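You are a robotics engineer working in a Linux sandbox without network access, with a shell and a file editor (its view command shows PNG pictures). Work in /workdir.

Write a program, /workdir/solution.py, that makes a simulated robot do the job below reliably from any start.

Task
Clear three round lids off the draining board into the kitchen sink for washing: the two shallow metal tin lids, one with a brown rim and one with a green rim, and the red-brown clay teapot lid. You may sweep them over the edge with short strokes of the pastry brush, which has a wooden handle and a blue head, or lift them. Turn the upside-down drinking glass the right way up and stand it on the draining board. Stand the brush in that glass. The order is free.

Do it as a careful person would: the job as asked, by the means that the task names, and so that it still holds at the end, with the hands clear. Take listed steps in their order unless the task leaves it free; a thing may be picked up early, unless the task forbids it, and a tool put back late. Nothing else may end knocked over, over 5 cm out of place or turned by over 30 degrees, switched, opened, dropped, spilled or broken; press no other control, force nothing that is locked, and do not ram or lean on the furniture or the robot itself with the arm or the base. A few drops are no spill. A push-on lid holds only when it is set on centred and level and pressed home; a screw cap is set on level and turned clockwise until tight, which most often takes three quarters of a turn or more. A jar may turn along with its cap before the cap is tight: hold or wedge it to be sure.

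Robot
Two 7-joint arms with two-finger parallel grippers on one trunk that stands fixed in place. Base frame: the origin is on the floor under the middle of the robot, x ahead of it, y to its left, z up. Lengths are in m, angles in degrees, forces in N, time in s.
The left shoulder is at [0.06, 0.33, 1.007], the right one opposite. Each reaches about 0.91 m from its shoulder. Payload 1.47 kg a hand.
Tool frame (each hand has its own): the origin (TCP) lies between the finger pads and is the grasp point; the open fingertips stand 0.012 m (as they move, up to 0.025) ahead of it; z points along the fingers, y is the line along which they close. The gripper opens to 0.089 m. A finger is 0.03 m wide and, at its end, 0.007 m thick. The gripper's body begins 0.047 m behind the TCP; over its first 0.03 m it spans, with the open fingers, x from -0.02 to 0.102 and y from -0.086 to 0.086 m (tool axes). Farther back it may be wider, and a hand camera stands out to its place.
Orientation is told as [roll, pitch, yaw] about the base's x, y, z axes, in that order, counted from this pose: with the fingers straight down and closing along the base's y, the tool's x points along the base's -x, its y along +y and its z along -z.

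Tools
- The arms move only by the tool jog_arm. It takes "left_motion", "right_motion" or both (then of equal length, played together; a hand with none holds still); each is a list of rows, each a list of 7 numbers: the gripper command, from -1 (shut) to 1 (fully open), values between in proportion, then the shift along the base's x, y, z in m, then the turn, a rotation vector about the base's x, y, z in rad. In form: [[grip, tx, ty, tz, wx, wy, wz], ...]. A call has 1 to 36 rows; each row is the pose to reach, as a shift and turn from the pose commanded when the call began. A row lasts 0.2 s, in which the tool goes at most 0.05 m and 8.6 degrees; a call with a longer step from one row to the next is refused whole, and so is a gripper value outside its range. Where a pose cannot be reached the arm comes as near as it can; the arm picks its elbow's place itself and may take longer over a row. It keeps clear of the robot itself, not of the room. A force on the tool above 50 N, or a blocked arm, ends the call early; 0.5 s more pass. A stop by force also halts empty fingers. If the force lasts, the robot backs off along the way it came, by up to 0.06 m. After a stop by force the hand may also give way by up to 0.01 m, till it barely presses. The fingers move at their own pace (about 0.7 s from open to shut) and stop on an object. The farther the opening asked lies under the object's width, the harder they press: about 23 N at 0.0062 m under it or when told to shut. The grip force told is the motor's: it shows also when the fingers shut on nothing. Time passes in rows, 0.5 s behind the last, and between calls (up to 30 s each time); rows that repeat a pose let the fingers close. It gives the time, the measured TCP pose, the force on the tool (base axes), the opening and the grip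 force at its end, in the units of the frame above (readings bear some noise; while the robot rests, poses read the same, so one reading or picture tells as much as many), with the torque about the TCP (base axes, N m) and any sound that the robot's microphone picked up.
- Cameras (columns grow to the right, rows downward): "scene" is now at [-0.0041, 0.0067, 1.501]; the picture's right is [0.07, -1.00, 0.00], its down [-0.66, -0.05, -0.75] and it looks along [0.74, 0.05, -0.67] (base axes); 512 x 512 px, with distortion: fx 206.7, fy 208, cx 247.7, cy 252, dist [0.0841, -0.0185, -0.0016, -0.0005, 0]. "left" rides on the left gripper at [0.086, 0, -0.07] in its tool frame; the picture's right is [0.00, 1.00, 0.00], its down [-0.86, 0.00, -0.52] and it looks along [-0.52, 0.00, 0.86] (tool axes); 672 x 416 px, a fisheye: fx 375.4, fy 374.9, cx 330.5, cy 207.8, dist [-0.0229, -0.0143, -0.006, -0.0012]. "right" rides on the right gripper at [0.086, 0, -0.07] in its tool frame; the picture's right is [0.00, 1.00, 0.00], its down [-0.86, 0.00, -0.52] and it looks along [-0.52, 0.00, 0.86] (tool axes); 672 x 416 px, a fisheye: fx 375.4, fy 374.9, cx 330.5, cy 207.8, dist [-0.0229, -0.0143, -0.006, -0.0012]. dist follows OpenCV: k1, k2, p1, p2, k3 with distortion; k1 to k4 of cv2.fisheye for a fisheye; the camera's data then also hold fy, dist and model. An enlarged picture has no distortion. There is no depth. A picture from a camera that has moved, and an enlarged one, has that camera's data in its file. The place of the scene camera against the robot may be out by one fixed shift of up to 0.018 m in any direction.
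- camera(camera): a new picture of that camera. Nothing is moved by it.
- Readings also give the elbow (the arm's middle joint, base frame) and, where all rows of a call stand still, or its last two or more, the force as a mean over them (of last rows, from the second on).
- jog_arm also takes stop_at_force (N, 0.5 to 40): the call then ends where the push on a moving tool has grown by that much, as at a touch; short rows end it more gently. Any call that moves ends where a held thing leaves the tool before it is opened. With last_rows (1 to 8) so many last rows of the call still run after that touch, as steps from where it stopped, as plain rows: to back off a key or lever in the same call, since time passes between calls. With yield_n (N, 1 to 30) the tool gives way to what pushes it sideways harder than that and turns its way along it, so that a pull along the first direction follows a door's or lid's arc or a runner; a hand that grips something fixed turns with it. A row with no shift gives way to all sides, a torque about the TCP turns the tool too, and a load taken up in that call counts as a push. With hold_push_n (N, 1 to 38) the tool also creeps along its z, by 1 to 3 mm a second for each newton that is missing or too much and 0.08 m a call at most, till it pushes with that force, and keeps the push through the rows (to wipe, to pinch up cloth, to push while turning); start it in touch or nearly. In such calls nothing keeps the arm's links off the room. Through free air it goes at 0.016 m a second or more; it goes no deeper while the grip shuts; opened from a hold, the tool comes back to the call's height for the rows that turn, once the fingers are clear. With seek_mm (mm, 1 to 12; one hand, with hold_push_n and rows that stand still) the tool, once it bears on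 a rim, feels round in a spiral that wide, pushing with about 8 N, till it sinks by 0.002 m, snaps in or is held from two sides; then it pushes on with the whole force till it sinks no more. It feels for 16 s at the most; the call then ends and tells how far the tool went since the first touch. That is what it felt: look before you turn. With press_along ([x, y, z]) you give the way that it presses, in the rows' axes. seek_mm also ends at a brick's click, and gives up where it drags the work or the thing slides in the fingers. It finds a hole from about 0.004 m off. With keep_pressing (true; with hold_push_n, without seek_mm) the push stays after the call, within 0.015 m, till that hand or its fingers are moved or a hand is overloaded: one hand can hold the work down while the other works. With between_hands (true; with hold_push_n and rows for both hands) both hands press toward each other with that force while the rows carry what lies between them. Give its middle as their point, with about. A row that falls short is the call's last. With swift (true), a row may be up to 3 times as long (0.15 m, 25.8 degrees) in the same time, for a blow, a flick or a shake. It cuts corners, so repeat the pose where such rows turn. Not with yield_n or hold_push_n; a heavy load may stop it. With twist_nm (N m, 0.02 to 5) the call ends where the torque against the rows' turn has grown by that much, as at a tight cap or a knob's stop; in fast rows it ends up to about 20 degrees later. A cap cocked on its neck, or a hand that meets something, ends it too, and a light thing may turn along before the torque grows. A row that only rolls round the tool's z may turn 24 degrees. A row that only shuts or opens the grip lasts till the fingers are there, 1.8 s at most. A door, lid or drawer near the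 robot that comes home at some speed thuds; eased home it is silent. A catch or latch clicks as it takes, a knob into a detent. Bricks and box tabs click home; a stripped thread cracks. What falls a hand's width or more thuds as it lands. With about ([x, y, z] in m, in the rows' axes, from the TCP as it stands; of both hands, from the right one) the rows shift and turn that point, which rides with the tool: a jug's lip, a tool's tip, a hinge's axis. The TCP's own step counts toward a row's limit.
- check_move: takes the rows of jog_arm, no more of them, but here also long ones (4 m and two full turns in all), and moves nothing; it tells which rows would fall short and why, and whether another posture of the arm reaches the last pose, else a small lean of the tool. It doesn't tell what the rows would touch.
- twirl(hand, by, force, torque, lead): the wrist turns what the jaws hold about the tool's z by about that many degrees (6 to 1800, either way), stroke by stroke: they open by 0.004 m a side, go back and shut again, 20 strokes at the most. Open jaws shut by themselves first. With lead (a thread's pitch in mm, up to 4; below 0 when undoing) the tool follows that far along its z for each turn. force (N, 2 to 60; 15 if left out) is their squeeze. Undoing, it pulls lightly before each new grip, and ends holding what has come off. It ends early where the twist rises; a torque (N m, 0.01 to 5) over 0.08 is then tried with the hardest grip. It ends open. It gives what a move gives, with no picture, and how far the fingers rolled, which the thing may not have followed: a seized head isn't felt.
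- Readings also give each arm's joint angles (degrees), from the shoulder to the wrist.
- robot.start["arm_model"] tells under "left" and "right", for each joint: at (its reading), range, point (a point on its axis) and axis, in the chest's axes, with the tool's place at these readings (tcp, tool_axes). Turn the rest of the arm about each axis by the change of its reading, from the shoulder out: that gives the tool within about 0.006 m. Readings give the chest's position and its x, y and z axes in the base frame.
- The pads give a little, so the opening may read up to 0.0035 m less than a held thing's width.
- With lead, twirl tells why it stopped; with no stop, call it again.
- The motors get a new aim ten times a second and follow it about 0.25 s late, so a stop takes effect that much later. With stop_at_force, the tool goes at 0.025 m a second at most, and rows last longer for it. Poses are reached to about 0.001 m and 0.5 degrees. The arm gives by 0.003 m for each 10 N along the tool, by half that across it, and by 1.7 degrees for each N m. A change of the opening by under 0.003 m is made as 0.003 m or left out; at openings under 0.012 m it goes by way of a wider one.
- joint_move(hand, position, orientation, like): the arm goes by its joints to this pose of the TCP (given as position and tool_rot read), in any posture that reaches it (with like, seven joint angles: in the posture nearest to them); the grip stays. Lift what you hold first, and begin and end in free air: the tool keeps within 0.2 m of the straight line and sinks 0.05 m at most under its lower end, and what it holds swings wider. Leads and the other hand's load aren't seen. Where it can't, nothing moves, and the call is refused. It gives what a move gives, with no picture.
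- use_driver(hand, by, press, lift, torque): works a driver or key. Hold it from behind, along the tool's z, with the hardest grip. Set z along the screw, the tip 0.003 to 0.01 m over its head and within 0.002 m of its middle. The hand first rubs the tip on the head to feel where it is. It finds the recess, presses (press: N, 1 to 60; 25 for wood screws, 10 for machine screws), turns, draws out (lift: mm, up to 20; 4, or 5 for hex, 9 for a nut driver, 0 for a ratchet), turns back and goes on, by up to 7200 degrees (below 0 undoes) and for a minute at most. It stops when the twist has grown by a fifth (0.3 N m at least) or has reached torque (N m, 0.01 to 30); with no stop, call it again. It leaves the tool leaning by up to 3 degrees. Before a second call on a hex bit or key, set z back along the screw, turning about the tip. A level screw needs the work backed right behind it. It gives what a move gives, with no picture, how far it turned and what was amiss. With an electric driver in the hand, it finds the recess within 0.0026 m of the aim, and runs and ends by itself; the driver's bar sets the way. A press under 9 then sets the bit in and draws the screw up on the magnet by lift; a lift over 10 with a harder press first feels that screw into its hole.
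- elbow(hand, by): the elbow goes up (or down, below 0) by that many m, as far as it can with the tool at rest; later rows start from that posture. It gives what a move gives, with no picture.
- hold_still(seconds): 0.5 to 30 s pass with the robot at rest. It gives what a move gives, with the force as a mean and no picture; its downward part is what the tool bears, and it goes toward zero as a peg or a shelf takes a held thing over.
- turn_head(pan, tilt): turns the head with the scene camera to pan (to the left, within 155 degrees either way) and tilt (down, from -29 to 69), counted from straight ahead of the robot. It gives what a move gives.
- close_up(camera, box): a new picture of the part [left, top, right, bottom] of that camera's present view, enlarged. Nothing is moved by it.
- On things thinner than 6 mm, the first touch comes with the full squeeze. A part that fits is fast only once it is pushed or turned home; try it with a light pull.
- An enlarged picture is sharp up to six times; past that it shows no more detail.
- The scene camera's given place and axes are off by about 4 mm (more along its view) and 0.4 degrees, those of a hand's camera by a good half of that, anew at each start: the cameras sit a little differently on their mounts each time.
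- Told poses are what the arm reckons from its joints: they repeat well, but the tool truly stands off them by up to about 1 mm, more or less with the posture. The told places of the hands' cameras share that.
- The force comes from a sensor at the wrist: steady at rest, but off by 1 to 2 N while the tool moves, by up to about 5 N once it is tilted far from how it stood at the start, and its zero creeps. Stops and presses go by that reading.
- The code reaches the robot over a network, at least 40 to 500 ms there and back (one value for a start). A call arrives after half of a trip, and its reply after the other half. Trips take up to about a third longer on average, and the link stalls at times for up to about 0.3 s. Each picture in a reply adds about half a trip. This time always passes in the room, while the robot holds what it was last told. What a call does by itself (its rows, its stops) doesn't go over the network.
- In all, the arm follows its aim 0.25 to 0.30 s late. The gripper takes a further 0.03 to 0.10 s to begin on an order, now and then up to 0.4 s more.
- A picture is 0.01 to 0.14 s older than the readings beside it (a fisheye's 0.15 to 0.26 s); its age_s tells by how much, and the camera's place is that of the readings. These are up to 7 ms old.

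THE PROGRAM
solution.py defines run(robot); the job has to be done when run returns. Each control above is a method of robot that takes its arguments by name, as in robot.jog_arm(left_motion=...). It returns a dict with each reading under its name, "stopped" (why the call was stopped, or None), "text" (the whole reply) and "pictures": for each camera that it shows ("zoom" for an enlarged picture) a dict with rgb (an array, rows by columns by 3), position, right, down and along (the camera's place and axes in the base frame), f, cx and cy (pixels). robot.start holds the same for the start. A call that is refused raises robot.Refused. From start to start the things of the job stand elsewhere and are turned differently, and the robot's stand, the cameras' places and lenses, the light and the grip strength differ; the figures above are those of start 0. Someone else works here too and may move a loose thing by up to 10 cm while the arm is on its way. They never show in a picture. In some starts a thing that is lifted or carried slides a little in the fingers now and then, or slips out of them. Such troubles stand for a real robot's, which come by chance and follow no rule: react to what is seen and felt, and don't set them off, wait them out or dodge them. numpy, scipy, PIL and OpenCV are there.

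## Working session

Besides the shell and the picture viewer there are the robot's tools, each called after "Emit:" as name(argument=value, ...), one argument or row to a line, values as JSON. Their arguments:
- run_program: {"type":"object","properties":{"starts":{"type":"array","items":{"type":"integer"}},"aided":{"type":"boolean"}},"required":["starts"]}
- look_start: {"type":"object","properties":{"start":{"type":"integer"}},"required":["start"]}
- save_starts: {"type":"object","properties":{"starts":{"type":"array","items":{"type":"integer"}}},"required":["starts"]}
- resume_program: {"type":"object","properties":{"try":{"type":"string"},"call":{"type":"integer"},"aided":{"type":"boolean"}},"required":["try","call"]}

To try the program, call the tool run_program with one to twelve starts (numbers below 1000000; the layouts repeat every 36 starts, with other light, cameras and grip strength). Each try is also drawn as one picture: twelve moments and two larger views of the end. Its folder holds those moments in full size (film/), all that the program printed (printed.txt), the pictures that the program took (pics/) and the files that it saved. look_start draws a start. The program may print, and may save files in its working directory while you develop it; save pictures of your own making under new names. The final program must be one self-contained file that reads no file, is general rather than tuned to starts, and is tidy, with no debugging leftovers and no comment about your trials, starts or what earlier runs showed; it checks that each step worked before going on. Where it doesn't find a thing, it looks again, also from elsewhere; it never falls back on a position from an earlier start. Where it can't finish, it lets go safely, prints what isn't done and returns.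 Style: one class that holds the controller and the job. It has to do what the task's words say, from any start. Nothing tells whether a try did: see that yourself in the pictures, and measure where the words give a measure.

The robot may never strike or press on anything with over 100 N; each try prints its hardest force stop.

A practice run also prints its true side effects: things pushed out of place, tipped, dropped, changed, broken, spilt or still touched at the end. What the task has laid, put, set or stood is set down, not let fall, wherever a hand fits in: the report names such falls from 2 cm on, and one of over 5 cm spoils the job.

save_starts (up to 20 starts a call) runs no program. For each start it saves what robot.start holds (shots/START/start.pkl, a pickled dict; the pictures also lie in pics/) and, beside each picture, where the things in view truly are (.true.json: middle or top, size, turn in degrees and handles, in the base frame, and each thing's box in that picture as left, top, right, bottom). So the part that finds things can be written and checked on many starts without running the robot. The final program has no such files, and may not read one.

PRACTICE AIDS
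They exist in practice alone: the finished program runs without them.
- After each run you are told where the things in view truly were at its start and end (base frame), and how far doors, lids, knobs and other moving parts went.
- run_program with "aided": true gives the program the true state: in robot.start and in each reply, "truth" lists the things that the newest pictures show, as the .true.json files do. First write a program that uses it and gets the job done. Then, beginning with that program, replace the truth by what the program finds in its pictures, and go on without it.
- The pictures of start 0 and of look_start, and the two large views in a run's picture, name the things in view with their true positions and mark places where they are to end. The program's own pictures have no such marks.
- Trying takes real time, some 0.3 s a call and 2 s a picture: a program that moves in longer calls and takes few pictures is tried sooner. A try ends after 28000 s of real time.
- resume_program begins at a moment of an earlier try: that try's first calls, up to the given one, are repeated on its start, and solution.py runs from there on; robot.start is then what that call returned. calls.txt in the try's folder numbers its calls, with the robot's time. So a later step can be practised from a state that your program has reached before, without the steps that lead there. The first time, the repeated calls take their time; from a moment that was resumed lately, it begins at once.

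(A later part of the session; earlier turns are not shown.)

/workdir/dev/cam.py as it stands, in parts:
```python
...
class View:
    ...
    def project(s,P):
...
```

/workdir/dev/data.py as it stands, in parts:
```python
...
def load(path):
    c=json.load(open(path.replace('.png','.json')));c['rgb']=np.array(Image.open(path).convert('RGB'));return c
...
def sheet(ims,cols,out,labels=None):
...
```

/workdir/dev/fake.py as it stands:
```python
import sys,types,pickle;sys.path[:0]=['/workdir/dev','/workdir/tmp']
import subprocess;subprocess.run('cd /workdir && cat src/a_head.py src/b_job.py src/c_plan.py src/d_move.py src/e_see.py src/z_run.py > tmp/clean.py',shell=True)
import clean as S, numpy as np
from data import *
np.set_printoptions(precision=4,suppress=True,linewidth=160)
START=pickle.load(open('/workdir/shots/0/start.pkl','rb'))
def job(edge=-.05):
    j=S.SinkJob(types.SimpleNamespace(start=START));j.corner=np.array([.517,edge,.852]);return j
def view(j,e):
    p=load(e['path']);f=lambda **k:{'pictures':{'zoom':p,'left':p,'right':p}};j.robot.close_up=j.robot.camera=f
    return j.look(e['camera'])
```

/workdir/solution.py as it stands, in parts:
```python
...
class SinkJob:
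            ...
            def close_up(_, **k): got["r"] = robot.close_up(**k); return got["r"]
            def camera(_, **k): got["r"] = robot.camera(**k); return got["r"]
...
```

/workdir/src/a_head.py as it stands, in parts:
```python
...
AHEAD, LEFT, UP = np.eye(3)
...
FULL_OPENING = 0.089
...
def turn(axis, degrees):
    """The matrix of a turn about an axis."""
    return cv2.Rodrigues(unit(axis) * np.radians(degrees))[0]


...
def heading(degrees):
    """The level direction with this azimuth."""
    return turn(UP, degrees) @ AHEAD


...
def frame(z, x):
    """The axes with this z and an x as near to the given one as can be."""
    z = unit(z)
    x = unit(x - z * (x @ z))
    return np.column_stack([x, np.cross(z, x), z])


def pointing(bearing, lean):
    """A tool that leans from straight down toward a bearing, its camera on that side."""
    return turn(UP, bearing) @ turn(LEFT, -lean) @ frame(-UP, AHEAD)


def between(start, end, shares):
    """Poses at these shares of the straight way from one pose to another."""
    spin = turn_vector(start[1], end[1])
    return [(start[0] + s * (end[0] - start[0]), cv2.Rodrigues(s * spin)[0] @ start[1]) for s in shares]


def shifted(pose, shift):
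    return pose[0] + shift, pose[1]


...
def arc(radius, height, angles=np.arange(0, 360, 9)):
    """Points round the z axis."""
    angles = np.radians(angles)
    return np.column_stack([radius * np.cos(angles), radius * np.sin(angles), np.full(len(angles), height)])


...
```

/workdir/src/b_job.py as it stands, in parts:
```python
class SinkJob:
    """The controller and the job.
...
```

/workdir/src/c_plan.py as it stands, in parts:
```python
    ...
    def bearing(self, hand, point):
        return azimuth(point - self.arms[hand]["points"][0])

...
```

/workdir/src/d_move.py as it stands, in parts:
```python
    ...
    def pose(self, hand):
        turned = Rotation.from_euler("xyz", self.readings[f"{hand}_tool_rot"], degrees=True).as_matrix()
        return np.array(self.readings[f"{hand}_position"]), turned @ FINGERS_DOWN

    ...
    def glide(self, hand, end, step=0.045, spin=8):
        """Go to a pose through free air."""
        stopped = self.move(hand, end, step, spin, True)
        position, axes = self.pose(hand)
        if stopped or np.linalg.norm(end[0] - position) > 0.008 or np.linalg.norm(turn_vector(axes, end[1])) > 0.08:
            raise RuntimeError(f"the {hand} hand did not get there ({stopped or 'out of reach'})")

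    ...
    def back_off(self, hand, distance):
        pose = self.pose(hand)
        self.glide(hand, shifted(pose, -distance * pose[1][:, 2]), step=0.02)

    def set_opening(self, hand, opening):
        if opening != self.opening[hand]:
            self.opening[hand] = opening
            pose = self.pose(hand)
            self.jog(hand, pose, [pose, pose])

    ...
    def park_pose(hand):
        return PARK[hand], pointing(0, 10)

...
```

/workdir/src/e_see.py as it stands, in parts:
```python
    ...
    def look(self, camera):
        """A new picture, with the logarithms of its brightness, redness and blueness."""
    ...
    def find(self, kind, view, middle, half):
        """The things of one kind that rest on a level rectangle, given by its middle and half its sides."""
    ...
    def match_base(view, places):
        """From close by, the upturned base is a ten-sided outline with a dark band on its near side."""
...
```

```bash
cd /workdir && for d in runs/01[012]_*; do echo == $d; awk '/plan_glass/{f=1} f' $d/trace.txt | grep -E "^ +[0-9.]+ [lr] n" | awk '/w0.07[0-9]* /&&/ l n/{l=$0} / r n/&&/w0.0(7[0-9]*|8[0-3][0-9]*) /{ if(!p){print l; p=1}; print}' | cut -c1-135 | sed -n '1,2p;4,5p'; done
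```

```text
== runs/010_start21
   168.6 l n10 [0.6418, 0.1733, 0.9607] [24.6, -52.7, -106.2] F[0.0, -0.2, -2.1] T[0.01, 0.03, -0.02] w0.0725 q[-1, 20, 0, 106, 68, 62,
   180.9 r n2 [0.6412, 0.1173, 0.9758] [-22.1, -47.7, 110.6] F[0.1, -0.5, 0.1] T[0.0, 0.08, 0.07] w0.0811 q[12, 36, 24, 84, 46, 37, 76]
   199.9 r n12 [0.6522, 0.1297, 0.9701] [-0.2, 25.1, -142.6] F[0.1, -0.2, -0.2] T[0.02, 0.01, 0.01] w0.0811 q[28, 40, 15, 69, -13, 47, 
   204.8 r n36 [0.6526, 0.1304, 0.9362] [-0.1, 25.2, -142.6] F[-0.2, -0.6, 0.1] T[0.1, -0.07, 0.01] w0.0811 q[28, 42, 14, 72, -14, 42, 
== runs/010_start22
   154.9 l n11 [0.6453, 0.0733, 0.9605] [24.5, -52.6, -105.9] F[0.2, 0.1, -2.1] T[0.04, 0.01, -0.04] w0.0729 q[-22, 26, 39, 106, 57, 41
   167.6 r n2 [0.6451, 0.0169, 0.9756] [-21.8, -47.6, 110.3] F[0.4, -2.1, 2.4] T[-0.09, 0.09, 0.11] w0.0812 q[5, 28, 19, 94, 53, 45, 65
   186.5 r n11 [0.655, 0.0298, 0.9711] [0.0, 24.4, -148.6] F[-0.5, -0.8, 0.6] T[0.08, -0.02, 0.03] w0.0812 q[21, 28, 13, 88, -9, 40, 5]
   191.3 r n35 [0.655, 0.0311, 0.9374] [0.1, 24.4, -148.6] F[0.1, -0.8, 0.5] T[0.05, -0.09, 0.04] w0.0812 q[21, 30, 12, 91, -10, 36, 6]
== runs/010_start23
   198.4 l n10 [0.6408, 0.1361, 0.9609] [24.8, -52.7, -106.4] F[-0.5, 0.4, -2.6] T[-0.07, -0.05, 0.06] w0.0733 q[-12, 20, 18, 107, 64, 
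   210.5 r n2 [0.6403, 0.08, 0.9767] [-22.0, -47.2, 109.9] F[1.0, -0.6, 0.0] T[0.08, -0.01, 0.0] w0.0812 q[11, 32, 21, 89, 50, 40, 71] 
   229.3 r n12 [0.6511, 0.093, 0.9705] [0.1, 24.8, -144.0] F[-0.2, 0.3, -0.3] T[-0.03, -0.05, -0.02] w0.0812 q[26, 35, 14, 78, -11, 44,
   234.1 r n35 [0.6513, 0.0932, 0.9378] [0.0, 24.9, -144.1] F[0.3, 0.7, -0.3] T[0.04, -0.03, -0.02] w0.0812 q[24, 37, 15, 81, -13, 39, 
== runs/011_start57
   167.7 l n10 [0.6448, 0.1726, 0.9609] [24.6, -52.8, -106.2] F[1.6, -0.4, -2.5] T[0.0, 0.19, -0.22] w0.0725 q[-5, 20, 5, 106, 66, 61, 
   178.7 r n2 [0.645, 0.117, 0.9751] [-21.5, -47.6, 109.8] F[0.0, -0.3, -1.1] T[0.15, -0.03, 0.02] w0.0811 q[14, 36, 22, 83, 46, 38, 76
   197.6 r n13 [0.6545, 0.1296, 0.9714] [0.2, 24.9, -142.2] F[1.2, 0.2, -0.6] T[0.01, 0.13, 0.05] w0.0811 q[29, 41, 14, 68, -12, 48, 6]
   202.7 r n36 [0.655, 0.1298, 0.9351] [0.1, 24.9, -142.1] F[1.3, 0.0, -0.1] T[0.11, 0.12, 0.04] w0.0811 q[29, 42, 13, 72, -12, 42, 6] 
== runs/011_start58
   154.5 l n10 [0.6444, 0.0757, 0.9607] [24.1, -52.9, -105.7] F[0.5, -0.1, -1.9] T[0.09, 0.01, -0.07] w0.0731 q[-23, 26, 40, 106, 57, 4
   167.6 r n2 [0.6443, 0.0194, 0.9758] [-20.8, -47.5, 109.7] F[-0.4, -1.2, 0.0] T[0.07, 0.01, 0.06] w0.0812 q[5, 28, 19, 93, 52, 46, 66
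   187.2 r n11 [0.6543, 0.0315, 0.9708] [-0.3, 24.4, -148.9] F[0.3, -0.4, -0.2] T[0.05, 0.01, 0.03] w0.0812 q[20, 28, 14, 88, -9, 40, 6
   192.1 r n35 [0.6545, 0.0324, 0.9357] [0.0, 24.6, -148.7] F[-0.5, -0.1, 0.4] T[0.01, -0.05, 0.01] w0.0812 q[21, 30, 13, 91, -11, 35, 
== runs/011_start59
   192.5 l n11 [0.6402, 0.1323, 0.96] [24.3, -52.7, -106.0] F[-0.1, 0.8, -1.9] T[0.0, 0.0, 0.02] w0.073 q[-15, 21, 22, 107, 63, 52, 50]
   204.7 r n2 [0.6394, 0.0757, 0.9749] [-21.7, -47.7, 110.0] F[3.1, -1.3, 0.5] T[0.14, 0.07, 0.08] w0.0813 q[10, 32, 21, 90, 51, 40, 70
   223.9 r n12 [0.6498, 0.0894, 0.9718] [0.0, 24.7, -144.6] F[-0.2, -0.4, 0.3] T[0.05, 0.01, 0.02] w0.0813 q[26, 34, 14, 79, -11, 44, 6
   229.1 r n36 [0.65, 0.089, 0.9347] [0.1, 24.9, -144.6] F[0.3, 0.0, 0.4] T[0.09, -0.03, 0.02] w0.0813 q[26, 36, 13, 82, -12, 38, 7] st
== runs/012_start36
   168.2 l n11 [0.6457, 0.0725, 0.961] [24.8, -52.7, -106.4] F[0.0, -0.6, -2.0] T[0.1, 0.01, 0.01] w0.0725 q[-24, 27, 42, 106, 56, 40, 
   182.3 r n2 [0.6456, 0.0167, 0.9756] [-22.1, -47.5, 110.3] F[0.2, -0.5, 0.3] T[0.01, -0.01, 0.01] w0.0808 q[6, 28, 18, 94, 54, 45, 64
   202.6 r n11 [0.656, 0.0285, 0.9715] [-0.1, 24.6, -149.2] F[0.2, -0.3, -0.1] T[0.03, 0.02, 0.02] w0.0808 q[21, 28, 12, 88, -8, 40, 5]
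   207.9 r n36 [0.6567, 0.0293, 0.9357] [-0.2, 24.7, -149.2] F[0.5, -0.4, 0.0] T[0.15, 0.01, 0.05] w0.0808 q[22, 30, 11, 91, -9, 35, 6]
== runs/012_start37
   173.0 l n10 [0.6436, 0.1211, 0.9609] [24.5, -52.6, -106.1] F[-0.6, 0.1, -2.3] T[-0.07, -0.01, 0.08] w0.0728 q[-12, 21, 20, 106, 64, 
   185.8 r n2 [0.6434, 0.0646, 0.9755] [-22.3, -47.7, 110.4] F[1.7, -1.4, 0.1] T[0.25, -0.04, -0.03] w0.0812 q[8, 31, 22, 90, 51, 41, 6
   205.2 r n11 [0.6294, 0.0387, 0.9705] [0.2, 24.8, -147.1] F[-0.1, -0.1, -1.2] T[0.06, -0.08, 0.0] w0.0812 q[20, 25, 15, 94, -10, 38, 
   210.2 r n35 [0.6295, 0.0387, 0.9352] [0.1, 24.9, -147.2] F[-0.3, -0.2, -0.6] T[0.12, -0.11, -0.01] w0.0812 q[20, 27, 14, 97, -12, 33
== runs/012_start38
   148.5 l n10 [0.6478, 0.126, 0.9608] [24.8, -53.1, -106.5] F[-0.2, -0.1, -2.3] T[0.01, -0.01, 0.02] w0.0728 q[-11, 22, 19, 105, 64, 5
   159.7 r n2 [0.6474, 0.0696, 0.9762] [-21.8, -47.2, 110.1] F[0.6, 0.1, 1.0] T[-0.07, -0.02, 0.04] w0.0812 q[9, 32, 22, 88, 49, 41, 71
   178.8 r n12 [0.6569, 0.0822, 0.9707] [-0.1, 24.7, -145.2] F[0.2, -0.4, 0.7] T[0.04, 0.05, 0.02] w0.0812 q[24, 35, 15, 78, -12, 44, 6
   183.6 r n35 [0.6573, 0.0826, 0.9376] [-0.2, 24.8, -145.2] F[0.6, -0.1, 0.6] T[0.1, -0.02, -0.01] w0.0812 q[24, 36, 14, 81, -12, 39, 
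== runs/012_start39
   223.6 l n10 [0.6417, 0.1238, 0.9607] [24.5, -53.0, -105.8] F[0.0, 0.2, -2.1] T[0.03, 0.01, 0.01] w0.0729 q[-12, 21, 20, 107, 65, 52,
   236.7 r n2 [0.6418, 0.0677, 0.9755] [-21.7, -47.7, 110.2] F[-0.1, 0.2, 1.2] T[-0.12, -0.02, -0.04] w0.081 q[9, 31, 21, 90, 51, 41, 7
   256.1 r n12 [0.6518, 0.0807, 0.9707] [-0.1, 24.7, -145.4] F[-0.1, 0.2, 0.0] T[-0.06, 0.01, -0.01] w0.081 q[25, 33, 14, 80, -11, 43, 
   261.2 r n35 [0.653, 0.0812, 0.9353] [-0.2, 24.7, -145.5] F[0.1, 0.1, 0.4] T[0.01, 0.03, 0.0] w0.081 q[25, 35, 13, 83, -11, 38, 7] st
== runs/012_start40
   148.4 l n10 [0.6434, 0.1211, 0.9602] [24.8, -52.9, -106.3] F[0.1, -0.8, -2.0] T[0.1, 0.04, -0.03] w0.0729 q[-10, 21, 18, 106, 65, 52
   160.2 r n2 [0.6438, 0.0649, 0.9745] [-21.8, -47.3, 110.1] F[-0.5, -1.8, -0.3] T[0.18, -0.15, -0.15] w0.0812 q[9, 31, 21, 90, 51, 41,
   179.0 r n12 [0.6529, 0.0784, 0.9711] [-0.1, 24.7, -145.3] F[0.0, -0.9, -0.1] T[0.08, 0.05, 0.03] w0.0812 q[24, 33, 14, 80, -11, 43, 
   183.7 r n35 [0.654, 0.0788, 0.9394] [-0.1, 24.9, -145.3] F[0.2, -0.5, 0.1] T[0.14, -0.08, 0.03] w0.0812 q[24, 35, 13, 83, -11, 38, 6
== runs/012_start41
   257.5 l n11 [0.6402, 0.1727, 0.9613] [24.5, -52.8, -106.0] F[-0.5, -0.3, -2.1] T[0.09, -0.02, 0.07] w0.0716 q[-15, 20, 16, 107, 63, 
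   272.0 r n2 [0.6406, 0.1161, 0.9761] [-21.4, -47.5, 110.1] F[0.1, -0.6, 0.1] T[0.0, 0.03, 0.04] w0.0804 q[13, 36, 22, 84, 46, 38, 76]
   295.0 r n13 [0.65, 0.13, 0.9723] [-0.2, 25.2, -142.1] F[0.4, 0.1, -0.1] T[-0.07, 0.16, 0.01] w0.078 q[28, 40, 14, 70, -12, 46, 6]   
   301.5 r n35 [0.6501, 0.1294, 0.9228] [-0.2, 25.4, -142.1] F[0.8, -0.2, 0.0] T[0.0, 0.05, 0.0] w0.078 q[28, 42, 14, 75, -13, 39, 7] s
== runs/012_start42
   162.9 l n11 [0.6458, 0.1216, 0.9616] [24.6, -52.7, -106.1] F[-0.7, -0.2, -1.9] T[0.1, -0.03, 0.08] w0.0724 q[-19, 23, 29, 106, 61, 4
   175.3 r n2 [0.646, 0.0644, 0.9764] [-21.8, -47.8, 110.2] F[-1.7, -1.8, -0.4] T[0.11, -0.1, -0.11] w0.0807 q[9, 32, 21, 89, 51, 42, 7
   195.1 r n11 [0.6816, 0.0388, 0.9706] [0.0, 24.5, -149.0] F[0.1, -0.5, 0.6] T[0.04, 0.05, 0.04] w0.0807 q[22, 34, 12, 79, -10, 44, 5]
   199.9 r n35 [0.6814, 0.0393, 0.9378] [-0.1, 24.6, -149.1] F[0.5, -0.6, 0.5] T[0.14, 0.06, 0.06] w0.0807 q[22, 36, 12, 82, -10, 39, 6
== runs/012_start43
   172.4 l n10 [0.6442, 0.1732, 0.9618] [24.4, -52.8, -106.1] F[1.9, -0.3, -0.7] T[0.23, 0.2, -0.19] w0.0728 q[-1, 20, 0, 105, 67, 62, 
   183.8 r n2 [0.6445, 0.1165, 0.9765] [-21.8, -47.9, 110.0] F[1.8, -0.4, 0.5] T[-0.04, 0.06, -0.07] w0.0812 q[12, 36, 23, 84, 46, 38, 
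   203.2 r n13 [0.6537, 0.1296, 0.9726] [-0.2, 25.2, -142.2] F[0.2, -0.3, 0.2] T[-0.01, 0.1, 0.03] w0.0812 q[28, 41, 15, 68, -13, 47, 6
   208.3 r n35 [0.6541, 0.1301, 0.9343] [-0.3, 25.3, -142.2] F[0.4, -0.6, 0.5] T[0.07, 0.07, 0.05] w0.0812 q[28, 42, 14, 72, -13, 42, 7
== runs/012_start44
   161.3 l n10 [0.6456, 0.1257, 0.9609] [24.8, -53.2, -106.3] F[0.3, 0.1, -2.2] T[0.02, 0.05, -0.06] w0.0728 q[-11, 22, 18, 106, 65, 53
   173.1 r n2 [0.6451, 0.0692, 0.9753] [-21.5, -47.0, 110.2] F[-2.1, 0.4, 0.4] T[-0.05, -0.17, -0.19] w0.0812 q[9, 32, 22, 89, 49, 41, 
   192.3 r n11 [0.6303, 0.0421, 0.9711] [-0.2, 25.0, -146.8] F[-0.8, 0.2, 0.2] T[-0.03, -0.11, -0.04] w0.0812 q[19, 25, 16, 93, -10, 38
   197.4 r n35 [0.6304, 0.0429, 0.9349] [-0.1, 25.1, -146.7] F[-0.3, 0.6, 0.2] T[-0.09, -0.14, -0.03] w0.0812 q[20, 27, 15, 96, -12, 33
== runs/012_start45
   190.3 l n10 [0.6418, 0.1266, 0.9604] [24.6, -52.6, -106.2] F[-0.1, -0.1, -2.6] T[0.0, 0.0, 0.02] w0.0732 q[-12, 21, 19, 107, 64, 52,
   203.4 r n2 [0.6422, 0.0701, 0.9751] [-22.0, -47.3, 109.8] F[3.0, -1.2, 0.2] T[0.02, -0.01, 0.02] w0.0813 q[10, 31, 20, 90, 51, 40, 7
   223.0 r n12 [0.6527, 0.0834, 0.9709] [-0.2, 24.7, -145.2] F[0.4, 0.1, 0.0] T[-0.04, 0.05, 0.0] w0.0813 q[25, 34, 13, 79, -10, 43, 6]
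   227.9 r n35 [0.6531, 0.0836, 0.9379] [0.1, 25.0, -145.1] F[0.4, -0.7, 0.5] T[0.1, 0.05, 0.02] w0.0813 q[24, 36, 14, 82, -13, 38, 7] 
== runs/012_start46
   146.7 l n10 [0.6399, 0.1237, 0.9605] [24.7, -52.6, -105.9] F[-0.2, 0.1, -2.2] T[0.0, -0.01, 0.02] w0.0728 q[-10, 20, 17, 108, 66, 52
   158.0 r n2 [0.6399, 0.067, 0.9751] [-21.8, -47.5, 110.2] F[-0.2, -0.8, 0.5] T[-0.04, 0.02, 0.01] w0.0812 q[9, 31, 21, 90, 51, 41, 70
   177.3 r n12 [0.6502, 0.0806, 0.9711] [0.3, 24.6, -144.7] F[0.0, 0.0, -0.1] T[-0.02, 0.04, 0.0] w0.0812 q[25, 33, 14, 80, -11, 43, 6]
   181.7 r n35 [0.6507, 0.0811, 0.941] [0.3, 24.7, -144.7] F[0.6, 0.3, -0.1] T[-0.01, 0.0, 0.01] w0.0812 q[25, 35, 13, 83, -12, 39, 6] 
== runs/012_start47
   142.3 l n10 [0.6467, 0.1222, 0.9612] [24.4, -52.8, -106.1] F[-2.1, -0.1, -2.4] T[0.0, -0.18, 0.24] w0.0724 q[-10, 22, 18, 105, 64, 5
   155.3 r n2 [0.647, 0.0661, 0.9752] [-21.9, -47.7, 110.0] F[-0.4, 0.0, 0.3] T[-0.03, -0.03, -0.04] w0.0812 q[8, 32, 22, 89, 50, 41, 7
   175.2 r n11 [0.6573, 0.0404, 0.9723] [0.0, 24.7, -148.2] F[-0.2, 0.0, 0.2] T[0.0, -0.01, -0.01] w0.0812 q[20, 30, 14, 86, -10, 41, 6
   180.3 r n35 [0.6572, 0.0406, 0.9356] [-0.1, 24.9, -148.3] F[0.3, -0.1, 0.5] T[0.09, -0.02, -0.02] w0.0812 q[21, 32, 14, 89, -11, 36,
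```

View /workdir/runs/012_start43/film.png

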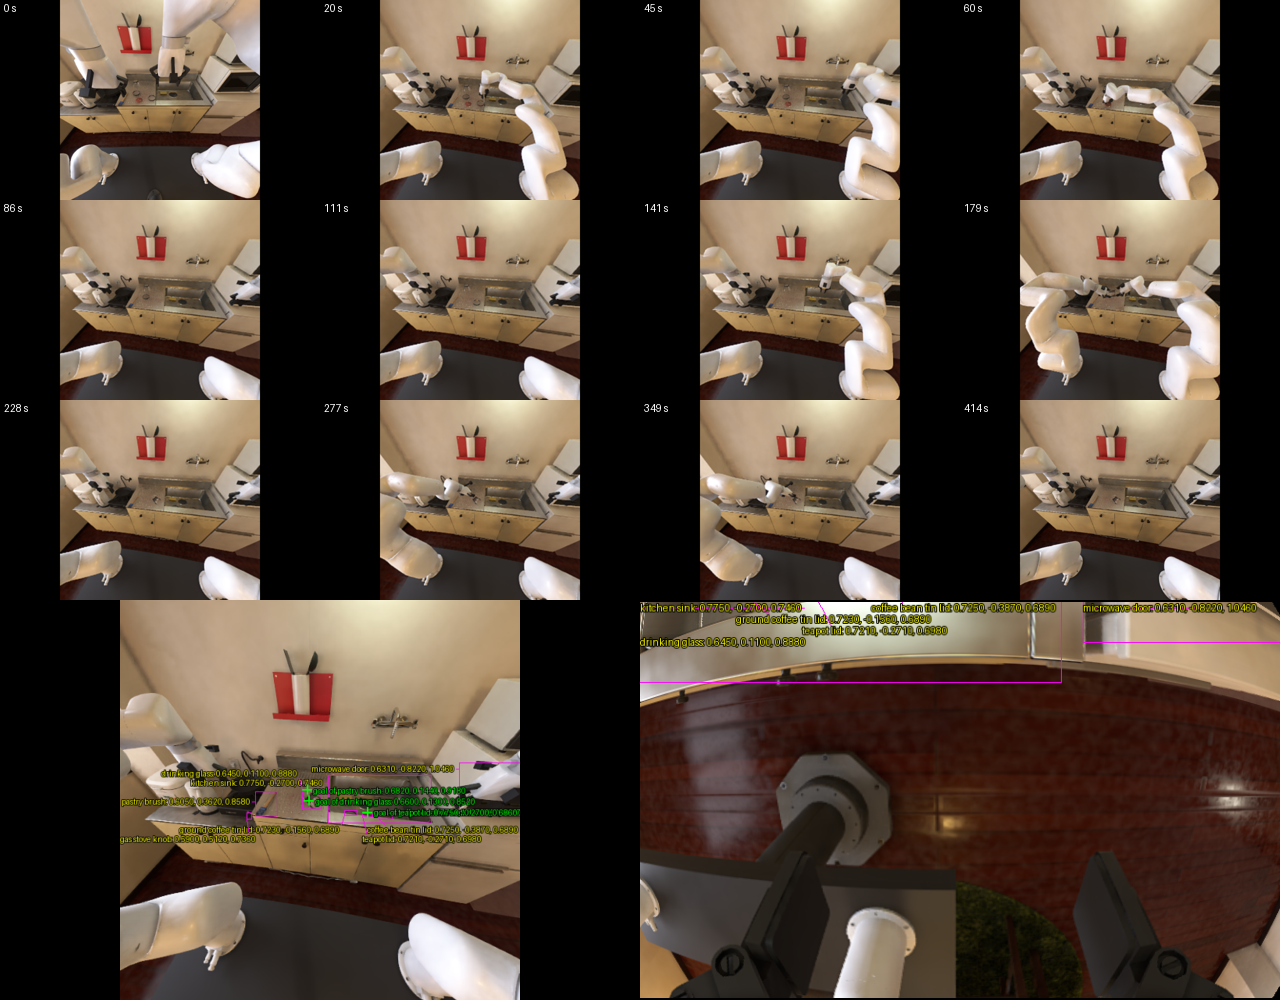

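```bash
cd /workdir && grep -n "" runs/012_start43/calls.txt | sed -n '1,3p;78,108p' | cut -c1-160; echo; awk '$0~/2[4-9][0-9]\.[0-9]|30[0-9]\.[0-9]/' runs/012_start41/calls.txt | cut -c1-120; cat src/z_collect.py; ls shots/0 shots/0/pics; cat shots/0/pics/000_scene.true.json | head -c 1500
```

```text
1:1 3.0 s joint_move
2:2 6.0 s joint_move
3:3 7.2 s turn_head
78:78 139.2 s camera
79:79 141.4 s jog_arm
80:80 142.7 s jog_arm
81:81 144.6 s joint_move
82:82 144.7 s close_up
83:83 147.5 s jog_arm
84:84 151.3 s jog_arm
85:85 151.3 s camera
86:86 153.3 s jog_arm
87:87 157.0 s jog_arm
88:88 158.7 s jog_arm
89:89 159.9 s jog_arm
90:90 162.1 s jog_arm
91:91 169.8 s jog_arm
92:92 172.4 s jog_arm
93:93 173.8 s jog_arm
94:94 178.1 s jog_arm
95:95 179.1 s jog_arm
96:96 182.1 s jog_arm
97:97 183.8 s jog_arm
98:98 184.9 s jog_arm
99:99 186.7 s jog_arm
100:100 191.3 s jog_arm
101:101 200.0 s jog_arm
102:102 203.2 s jog_arm
103:103 208.3 s jog_arm
104:104 210.3 s jog_arm
105:105 211.8 s jog_arm
106:106 213.4 s jog_arm
107:107 215.3 s joint_move
108:108 215.3 s close_up

111 240.2 s jog_arm
112 241.9 s jog_arm
113 243.5 s jog_arm
114 246.1 s jog_arm
115 254.2 s jog_arm
116 257.5 s jog_arm
117 260.2 s jog_arm
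118 264.9 s jog_arm
119 266.4 s jog_arm
120 269.8 s jog_arm
121 272.0 s jog_arm
122 274.1 s jog_arm
123 276.5 s jog_arm
124 281.4 s jog_arm
125 290.6 s jog_arm
126 295.0 s jog_arm
127 301.5 s jog_arm
128 303.9 s jog_arm
129 305.9 s jog_arm
130 307.8 s jog_arm
131 309.4 s jog_arm


def overview(self, hand, target):
    axes = pointing(self.bearing(hand, target), 40)
    camera = target - 0.33 * axes @ np.array([-0.52, 0, 0.86])
    pose = camera - axes @ np.array([0.086, 0, -0.07]), axes
    self.set_opening(hand, FULL_OPENING)
    self.glide(hand, shifted(self.pose(hand), max(0, 1.06 - self.pose(hand)[0][2]) * UP))
    self.glide(hand, pose)
    return self.look(hand, "overview")

def true_things(self, view):
    out = []
    for t in view["truth"]:
        kind = {"coffee bean tin lid": "tin", "ground coffee tin lid": "tin", "teapot lid": "teapot", "pastry brush": "brush", "drinking glass": "glass"}.get(t["name"])
        if not kind: continue
        th = {"kind": kind, "at": np.array([*t["centre"][:2], 0.852 if t["centre"][2] > 0.8 else 0.683])}
        if kind == "brush": th["axis"] = heading(t["yaw"])
        if kind == "glass":
            th["axis"] = -UP if t["tilt"] > 170 else UP if t["tilt"] < 10 else heading(t["yaw"])
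            th["facet"] = t["yaw"]
        out.append(th)
    return out
SinkJob.true_things = true_things

def run(robot):
    j = SinkJob(robot)
    rng = np.random.default_rng(int(abs(robot.start["left_position"][0]) * 1e6))
    robot.turn_head(pan=8, tilt=42)
    for hand in HANDS: j.reset_posture(hand)
    j.measure_board(); j.survey()
    overview(j, "right", j.corner + (0.17, 0.14, 0)); j.park("right")
    overview(j, "left", j.corner + (0.24, 0.25, 0)); j.park("left")
    for n in range(3):
        try:
            j.survey()
            glass = j.seen("glass")[0]
            _, grip, way, _ = j.take(glass, j.plan_glass)
            spots = [j.corner + (rng.uniform(0.12, 0.4), rng.uniform(0.12, 0.37), 0) for _ in range(80)]
            for spot in j.free(spots, glass, 0.075 if n < 2 else 0.1):
                if n < 2:
                    w = j.way_to("left", j.joints("left"), grip, glass, spot, turn(UP, rng.uniform(-25, 25)))
                    if w: break
            if n < 2:
                j.carry("left", w); j.set_down("left", w[-1], along_tool=True)
                here = j.pose("left"); j.look("left", "near glass")
                for k in range(2):
                    try:
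                        j.glide("left", shifted(here, np.array([rng.uniform(-0.07, 0.03), rng.uniform(-0.08, 0.08), -0.02]))); j.look("left", "near glass")
                    except RuntimeError as e: print(e)
            else:
                j.carry("left", way[:-1])
                share = rng.choice([0.4, 0.7, 1.0])
                j.carry("left", between(j.pose("left"), way[-1], [share]), spin=4)
                print("drop at share", share, j.pose("left")[0])
                j.release("left", FULL_OPENING); robot.hold_still(seconds=2)
                j.look("left", "dropped")
        except RuntimeError as e:
            print(e)
        j.clear_hands()
    j.survey()
    print([t for t in j.LOG[-1]["truth"] if "glass" in t["name"]])
    g = j.seen("glass")
    if g:
        overview(j, "left", g[0]["at"]); j.park("left")
    overview(j, "right", j.corner + (0.24, -0.272, -SINK_DEPTH)); j.park("right")
shots/0:
pics
start.pkl

shots/0/pics:
000_left.json
000_left.png
000_left.true.json
000_right.json
000_right.png
000_right.true.json
000_scene.json
000_scene.png
000_scene.true.json
{"time_s": 0.0, "things": [{"name": "coffee bean tin lid", "centre": [0.581, -0.021, 0.858], "size": [0.085, 0.085, 0.012], "yaw": 58.0, "tilt": 0, "foot_top_z": [0.852, 0.864], "box": [252, 262, 273, 279]}, {"name": "kitchen sink", "centre": [0.775, -0.37, 0.746], "size": [0.544, 0.374, 0.199], "yaw": -90.0, "tilt": 0, "foot_top_z": [0.646, 0.845], "box": [279, 221, 418, 279]}, {"name": "ground coffee tin lid", "centre": [0.576, 0.103, 0.858], "size": [0.085, 0.085, 0.012], "yaw": -11.0, "tilt": 0, "foot_top_z": [0.852, 0.864], "box": [223, 262, 243, 279]}, {"name": "teapot lid", "centre": [0.728, 0.042, 0.867], "size": [0.078, 0.078, 0.03], "yaw": 120.0, "tilt": 0, "foot_top_z": [0.852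, 0.882], "box": [242, 242, 258, 253]}, {"name": "drinking glass", "centre": [0.83, 0.155, 0.902], "size": [0.082, 0.078, 0.1], "yaw": -90.0, "tilt": 180, "foot_top_z": [0.852, 0.952], "box": [221, 214, 237, 239]}, {"name": "draining board", "top": [0.66, 0.03, 0.852], "size": [0.2, 0.2], "yaw": -90.0}, {"name": "pastry brush", "centre": [0.609, 0.285, 0.857], "size": [0.206, 0.036, 0.011], "yaw": 158.0, "tilt": 4, "foot_top_z": [0.85, 0.864], "handles": [[0.645, 0.27, 0.857]], "box": [172, 247, 207, 281]}]}
```

```bash
cd /workdir && cp solution.py tmp/solution_012.py && cat > src/z_diag.py <<'E'


def run(robot):
    j = SinkJob(robot); j.corner = np.array([0.517, 0, 0.852])
    j.opening = {"left": 0.0, "right": 0.0}
    def tell(tag):
        r = robot.camera(camera="right")
        robot.close_up(camera="scene", box=[190, 170, 330, 310])
        g = [t for t in r["truth"] if "glass" in t["name"]]
        p, a = j.pose("right")
        for t in g:
            print(tag, t["tilt"], t["yaw"], "in right tool", (a.T @ (t["centre"] - p)).round(4), "left", (j.pose("left")[1].T @ (t["centre"] - j.pose("left")[0])).round(4), j.readings["right_gripper_width"], j.readings["right_grip_force"], j.readings["right_ft_torque"])
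    tell("both")
    j.set_opening("left", FULL_OPENING); tell("released")
    j.back_off("left", 0.08); tell("backed")
    j.glide("left", j.park_pose("left")); tell("parked")
    spot = j.corner + (0.135, 0.13, 0)
    end = spot + 0.119 * UP, pointing(j.bearing("right", spot), 25)
    start = j.pose("right")
    for p in between(start, end, (0.33, 0.66, 1)):
        j.glide("right", p, step=0.03, spin=4); tell("turning")
E
cat src/a_head.py src/b_job.py src/c_plan.py src/d_move.py src/e_see.py src/z_diag.py > solution.py
```

```text
(no output)
```

Emit:
resume_program(
  try="012_start43",
  call=97,
  aided=true,
)

```text
start 43: the program ran to its end; ended at 204 s after 20 calls; force stops 0; side effects: glass is still touched; picture: runs/013_start43/film.png
truly, at the start (base frame, m): coffee bean tin lid middle [0.616, 0.043, 0.858], turned -74.0 degrees; kitchen sink middle [0.775, -0.27, 0.746], turned -90.0 degrees; ground coffee tin lid middle [0.703, 0.239, 0.858], turned 31.0 degrees; teapot lid middle [0.584, 0.188, 0.867], turned -170.0 degrees; drinking glass middle [0.83, 0.255, 0.902], turned -90.0 degrees; draining board top [0.66, 0.13, 0.852], turned -90.0 degrees; pastry brush middle [0.605, 0.362, 0.858], turned 171.0 degrees
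truly, at the end (base frame, m): coffee bean tin lid middle [0.725, -0.387, 0.689], turned -118.0 degrees; kitchen sink middle [0.775, -0.27, 0.746], turned -90.0 degrees; ground coffee tin lid middle [0.723, -0.156, 0.689], turned -13.0 degrees; teapot lid middle [0.721, -0.271, 0.698], turned 150.0 degrees; drinking glass middle [0.676, 0.15, 0.947], turned 130.0 degrees; draining board top [0.66, 0.13, 0.852], turned -90.0 degrees; pastry brush middle [0.605, 0.362, 0.858], turned 171.0 degrees; sink unit cutlery drawer middle [0.738, 0.262, 0.701], slid to 0.0 (shut 0.0, open 0.389); gas stove knob middle [0.59, 0.512, 0.736], turned to 0.0 degrees (shut 0.0, open 150.0); kitchen sponge middle [0.88, -0.12, 0.698]
truly, parts that move: gas stove knob turns from 0 (shut) to 150 (open) degrees: 0 at the start, 0 to 0 on the way, 0 at the end; microwave door turns from 0 (shut) to 95 (open) degrees: 0 at the start, 0 to 0 on the way, 0 at the end; sink unit cutlery drawer slides from 0 (shut) to 389 (open) mm: 0 at the start, 0 to 0 on the way, 0 at the end; cold water tap turns from 0 (shut) to 120 (open) degrees: 0 at the start, 0 to 0 on the way, 0 at the end; sink unit cupboard right door turns from 0 (shut) to 100 (open) degrees: 0 at the start, 0 to 0 on the way, 0 at the end; sink unit cupboard left door turns from 0 (shut) to 100 (open) degrees: 0 at the start, 0 to 0 on the way, 0 at the end; gas cock turns from 0 (shut) to 90 (open) degrees: 0 at the start, 0 to 0 on the way, 0 at the end
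both 75 4.0 in right tool [-0.015   0.0004  0.0312] left [-0.019   0.0002  0.0154] 0.0812 21.0 [-0.04, 0.06, -0.07]
released 37 5.0 in right tool [ 0.0194 -0.0009  0.0349] left [-0.0057  0.0007  0.0472] 0.0812 20.9 [-0.09, 0.12, 0.1]
backed 37 5.0 in right tool [ 0.0202 -0.0007  0.0355] left [-0.0051  0.0007  0.1278] 0.0812 20.7 [-0.08, 0.11, 0.08]
parked 37 5.0 in right tool [ 0.0201 -0.0007  0.0355] left [0.1874 0.3258 0.2295] 0.0812 20.7 [-0.07, 0.08, 0.07]
turning 32 48.0 in right tool [ 0.0194 -0.0003  0.0353] left [0.1977 0.3248 0.2297] 0.0812 20.8 [-0.08, 0.12, 0.06]
turning 33 95.0 in right tool [ 0.0194 -0.0009  0.0356] left [0.208  0.3177 0.2284] 0.0812 20.9 [-0.03, 0.11, 0.03]
turning 41 131.0 in right tool [ 0.0189 -0.0011  0.0353] left [0.2117 0.3067 0.225 ] 0.0812 20.4 [-0.01, 0.13, 0.05]
```

```bash
cd /workdir && ls runs/013_start43/pics/*.png && python3 - <<'E'
import sys,glob;sys.path.insert(0,'dev')
from data import *
import cv2
P=sorted(glob.glob('runs/013_start43/pics/*_right.png'));Z=sorted(glob.glob('runs/013_start43/pics/*_zoom.png'))
P=[p for p in P if '/000_' not in p]
ims=[load(P[i])['rgb'] for i in (0,2,6)]+[cv2.resize(load(Z[i])['rgb'],(416,416)) for i in (0,2,6)]
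sheet([cv2.resize(m,None,fx=.8,fy=.8) for m in ims],3,'tmp/m.png')
E
```

```text
runs/013_start43/pics/125_right.png
runs/013_start43/pics/126_zoom.png
runs/013_start43/pics/128_right.png
runs/013_start43/pics/129_zoom.png
runs/013_start43/pics/131_right.png
runs/013_start43/pics/132_zoom.png
runs/013_start43/pics/135_right.png
runs/013_start43/pics/136_zoom.png
runs/013_start43/pics/138_right.png
runs/013_start43/pics/139_zoom.png
runs/013_start43/pics/141_right.png
runs/013_start43/pics/142_zoom.png
runs/013_start43/pics/145_right.png
runs/013_start43/pics/146_zoom.png
```

View /workdir/tmp/m.png

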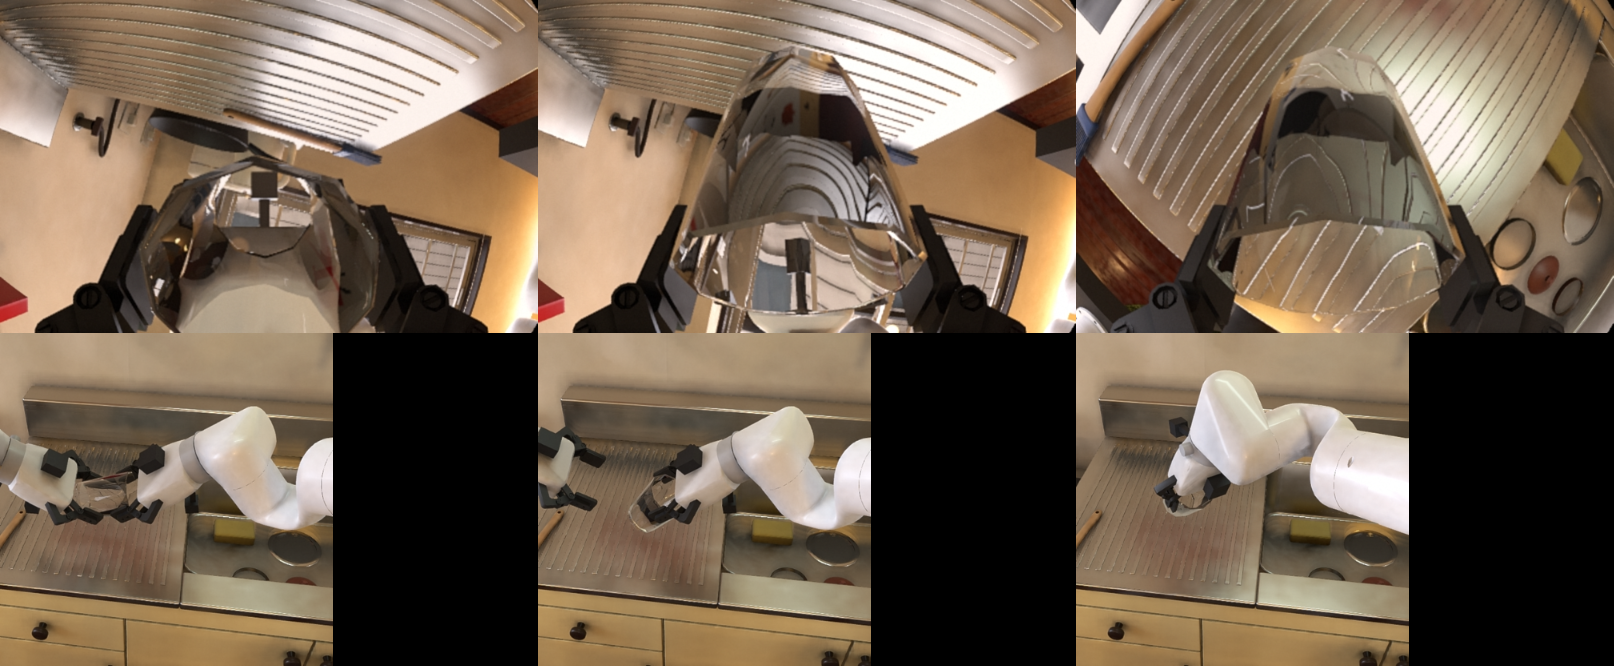

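```bash
cd /workdir && for d in runs/00[78]_*; do echo -n "$d "; awk '/plan_glass/{f=1} f' $d/trace.txt | grep -E "^ +[0-9.]+ [lr] n" | awk '/w0.0(6|7)[0-9]* /&&/ l n/&&!a{a=1; printf "L %s %s %s ", $7,$8,$9; match($0,/w0[.0-9]*/); printf "%s ", substr($0,RSTART,RLENGTH)} / r n/&&/w0.0(7[0-9]*|8[0-3][0-9]*) /{match($0,/w0[.0-9]*/); w=substr($0,RSTART,RLENGTH); z=$6} END{print "R", w, z}'; done; grep -n "facet" dev/*.py | head
```

```text
runs/007_start0 R  
runs/007_start3 R  
runs/007_start5 R  
runs/008_start1 L [0.5, 50.0, -179.9] w0.073 R w0.0813 0.9428]
runs/008_start10 L [-0.1, 50.1, 179.6] w0.0731 R w0.0813 0.9316]
runs/008_start11 L [0.2, 50.1, -179.8] w0.0728 R w0.0811 0.9374]
runs/008_start12 L [0.0, 50.0, 180.0] w0.0733 R w0.0813 0.9366]
runs/008_start13 L [0.3, 50.0, -179.7] w0.0733 R w0.0813 0.9363]
runs/008_start14 L [0.6, 50.0, -179.5] w0.0732 R w0.0812 0.9379]
runs/008_start2 L [0.2, 49.9, 179.9] w0.0732 R w0.0813 0.9347]
runs/008_start4 L [-0.2, 50.2, 179.8] w0.0727 R w0.0811 0.9377]
runs/008_start6 L [0.4, 50.0, -179.7] w0.0728 R w0.0812 0.9379]
runs/008_start7 L [-0.1, 50.2, -179.9] w0.0732 R w0.0811 0.9354]
runs/008_start8 L [0.0, 50.1, 179.7] w0.0728 R w0.0811 0.941]
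runs/008_start9 L [0.0, 49.8, -179.9] w0.0728 R w0.0812 0.9371]
dev/aided_v1.py:306:        """Choose the left hand's grip on two facets near the base, and its way to the hand-over."""
dev/aided_v1.py:311:            sides = sorted(((glass["facet"] + 90 + 36 * k - bearing + 180) % 360 - 180 for k in range(GLASS_FACETS)), key=abs)
dev/aided_v1.py:676:                th["facet"] = t["yaw"]
dev/eval2.py:12:R={k:[] for k in('lid','board','brush','inverted','upright','hbrush','facet')}
dev/eval2.py:36:        s2,q=S.search(v,S.match_facets,q[:3]-(.005,.005,0),q[:3]+(.0055,.0055,0),angles=np.arange(-18,18,4.),step=.001)[0];R['facet'].append([sc,s2,*(q[:2]-c[:2]),q[3]])
dev/offplan.py:16:        if k=='glass': th['axis']=-S.UP;th['facet']=t['yaw']
dev/see1.py:62:def match_facets(view, places):awk: fatal: cannot open file `runs/007_start0/trace.txt' for reading: No such file or directory
awk: fatal: cannot open file `runs/007_start3/trace.txt' for reading: No such file or directory
awk: fatal: cannot open file `runs/007_start5/trace.txt' for reading: No such file or directory
```

```bash
cd /workdir && cat > src/z_diag.py <<'E'


def run(robot):
    j = SinkJob(robot); j.corner = np.array([0.517, 0, 0.852])
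    r = robot.camera(camera="left"); robot.close_up(camera="left", box=[200, 100, 460, 360])
    at = np.array([0.83, 0.255, 0.852])
    print(j.find("glass", j.look("left"), at, (0.03, 0.03)))
    for side in (0, 18, -18, 9):
        pose = at + 0.074 * UP, frame(-UP, heading(side)) @ turn(LEFT, 50)
        j.glide("left", shifted(pose, -0.075 * pose[1][:, 2]))
        j.glide("left", pose, step=0.01)
        j.set_opening("left", 0.0)
        r = robot.camera(camera="left")
        print(side, j.readings["left_gripper_width"], [(t["centre"], t["yaw"], t["tilt"]) for t in r["truth"] if "glass" in t["name"]])
        j.set_opening("left", FULL_OPENING)
        j.back_off("left", 0.075)
E
cat src/a_head.py src/b_job.py src/c_plan.py src/d_move.py src/e_see.py src/z_diag.py > solution.py
```

```text
(no output)
```

Emit:
resume_program(
  try="012_start43",
  call=85,
  aided=true,
)

```text
start 43: the program ran to its end; ended at 188 s after 27 calls; force stops 0; side effects: none; picture: runs/014_start43/film.png
truly, at the start (base frame, m): coffee bean tin lid middle [0.616, 0.043, 0.858], turned -74.0 degrees; kitchen sink middle [0.775, -0.27, 0.746], turned -90.0 degrees; ground coffee tin lid middle [0.703, 0.239, 0.858], turned 31.0 degrees; teapot lid middle [0.584, 0.188, 0.867], turned -170.0 degrees; drinking glass middle [0.83, 0.255, 0.902], turned -90.0 degrees; draining board top [0.66, 0.13, 0.852], turned -90.0 degrees; pastry brush middle [0.605, 0.362, 0.858], turned 171.0 degrees
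truly, at the end (base frame, m): coffee bean tin lid middle [0.725, -0.387, 0.689], turned -118.0 degrees; kitchen sink middle [0.775, -0.27, 0.746], turned -90.0 degrees; ground coffee tin lid middle [0.723, -0.156, 0.689], turned -13.0 degrees; teapot lid middle [0.721, -0.271, 0.698], turned 150.0 degrees; drinking glass middle [0.831, 0.254, 0.902], turned -91.0 degrees; draining board top [0.66, 0.13, 0.852], turned -90.0 degrees; pastry brush middle [0.605, 0.362, 0.858], turned 171.0 degrees; sink unit cutlery drawer middle [0.738, 0.262, 0.701], slid to 0.0 (shut 0.0, open 0.389); frying pan middle [0.71, 0.595, 0.843], turned 170.0 degrees; gas stove knob middle [0.59, 0.512, 0.736], turned to 0.0 degrees (shut 0.0, open 150.0); gas stove middle [0.765, 0.582, 0.748], turned -90.0 degrees; utensil pot middle [1.021, 0.215, 1.313], turned -90.0 degrees; microwave door middle [0.631, -0.822, 1.046], turned to 0.0 degrees (shut 0.0, open 95.0); gas cock middle [1.02, 0.59, 0.88], turned to 0.0 degrees (shut 0.0, open 90.0)
truly, parts that move: gas stove knob turns from 0 (shut) to 150 (open) degrees: 0 at the start, 0 to 0 on the way, 0 at the end; microwave door turns from 0 (shut) to 95 (open) degrees: 0 at the start, 0 to 0 on the way, 0 at the end; sink unit cutlery drawer slides from 0 (shut) to 389 (open) mm: 0 at the start, 0 to 0 on the way, 0 at the end; cold water tap turns from 0 (shut) to 120 (open) degrees: 0 at the start, 0 to 0 on the way, 0 at the end; sink unit cupboard right door turns from 0 (shut) to 100 (open) degrees: 0 at the start, 0 to 0 on the way, 0 at the end; sink unit cupboard left door turns from 0 (shut) to 100 (open) degrees: 0 at the start, 0 to 0 on the way, 0 at the end; gas cock turns from 0 (shut) to 90 (open) degrees: 0 at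 the start, 0 to 0 on the way, 0 at the end
[{'kind': 'glass', 'at': array([0.83   , 0.25426, 0.852  ]), 'axis': array([-0., -0., -1.]), 'facet': np.float64(0.0), 'score': np.float32(0.8726144)}]
0 0.0728 [([0.83, 0.255, 0.902], -90.0, 180)]
18 0.07 [([0.83, 0.255, 0.902], -90.0, 180)]
-18 0.07 [([0.83, 0.255, 0.902], -90.0, 180)]
9 0.0713 [([0.831, 0.254, 0.902], -91.0, 180)]
```

```bash
cd /workdir && ls runs/014_start43/pics/*.png && python3 - <<'E'
import sys,glob;sys.path.insert(0,'dev')
from fake import *
import cv2
P=sorted(glob.glob('runs/014_start43/pics/*_left.png'));Z=sorted(glob.glob('runs/014_start43/pics/*_zoom.png'))
P=[p for p in P if '/000_' not in p]
v=load(P[0]);v['position']=np.array(v['position'])
k=4
im=cv2.resize(v['rgb'],None,fx=k,fy=k,interpolation=cv2.INTER_CUBIC)
for off,col in ((0,(255,0,0)),(18,(0,255,0))):
  for r,h in ((.0325,.1),):
    u,w=S.project(v,np.array([.83,.255,.852])+S.arc(r,h,np.arange(off,360,36)))
    for a,b in zip(u,w): cv2.circle(im,(int((a+.5)*k),int((b+.5)*k)),3,col,-1)
cx,cy=int(u.mean()*k),int(w.mean()*k)
im=im[max(0,cy-300):cy+400,cx-350:cx+350]
sheet([im,load(Z[0])['rgb']],2,'tmp/m.png')
j=job(0);vv=view(j,{'path':P[0],'camera':'left'})
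print([(a,round(float(j.match_base(vv,np.array([[.83,.2543,.852,a]]))[0]),2)) for a in range(0,36,3)])
E
```

```text
runs/014_start43/pics/109_left.png
runs/014_start43/pics/110_left.png
runs/014_start43/pics/111_zoom.png
runs/014_start43/pics/112_left.png
runs/014_start43/pics/116_left.png
runs/014_start43/pics/123_left.png
runs/014_start43/pics/130_left.png
runs/014_start43/pics/137_left.png
[(0, 0.85), (3, 0.82), (6, 0.77), (9, 0.78), (12, 0.76), (15, 0.74), (18, 0.71), (21, 0.73), (24, 0.76), (27, 0.78), (30, 0.78), (33, 0.8)]
```

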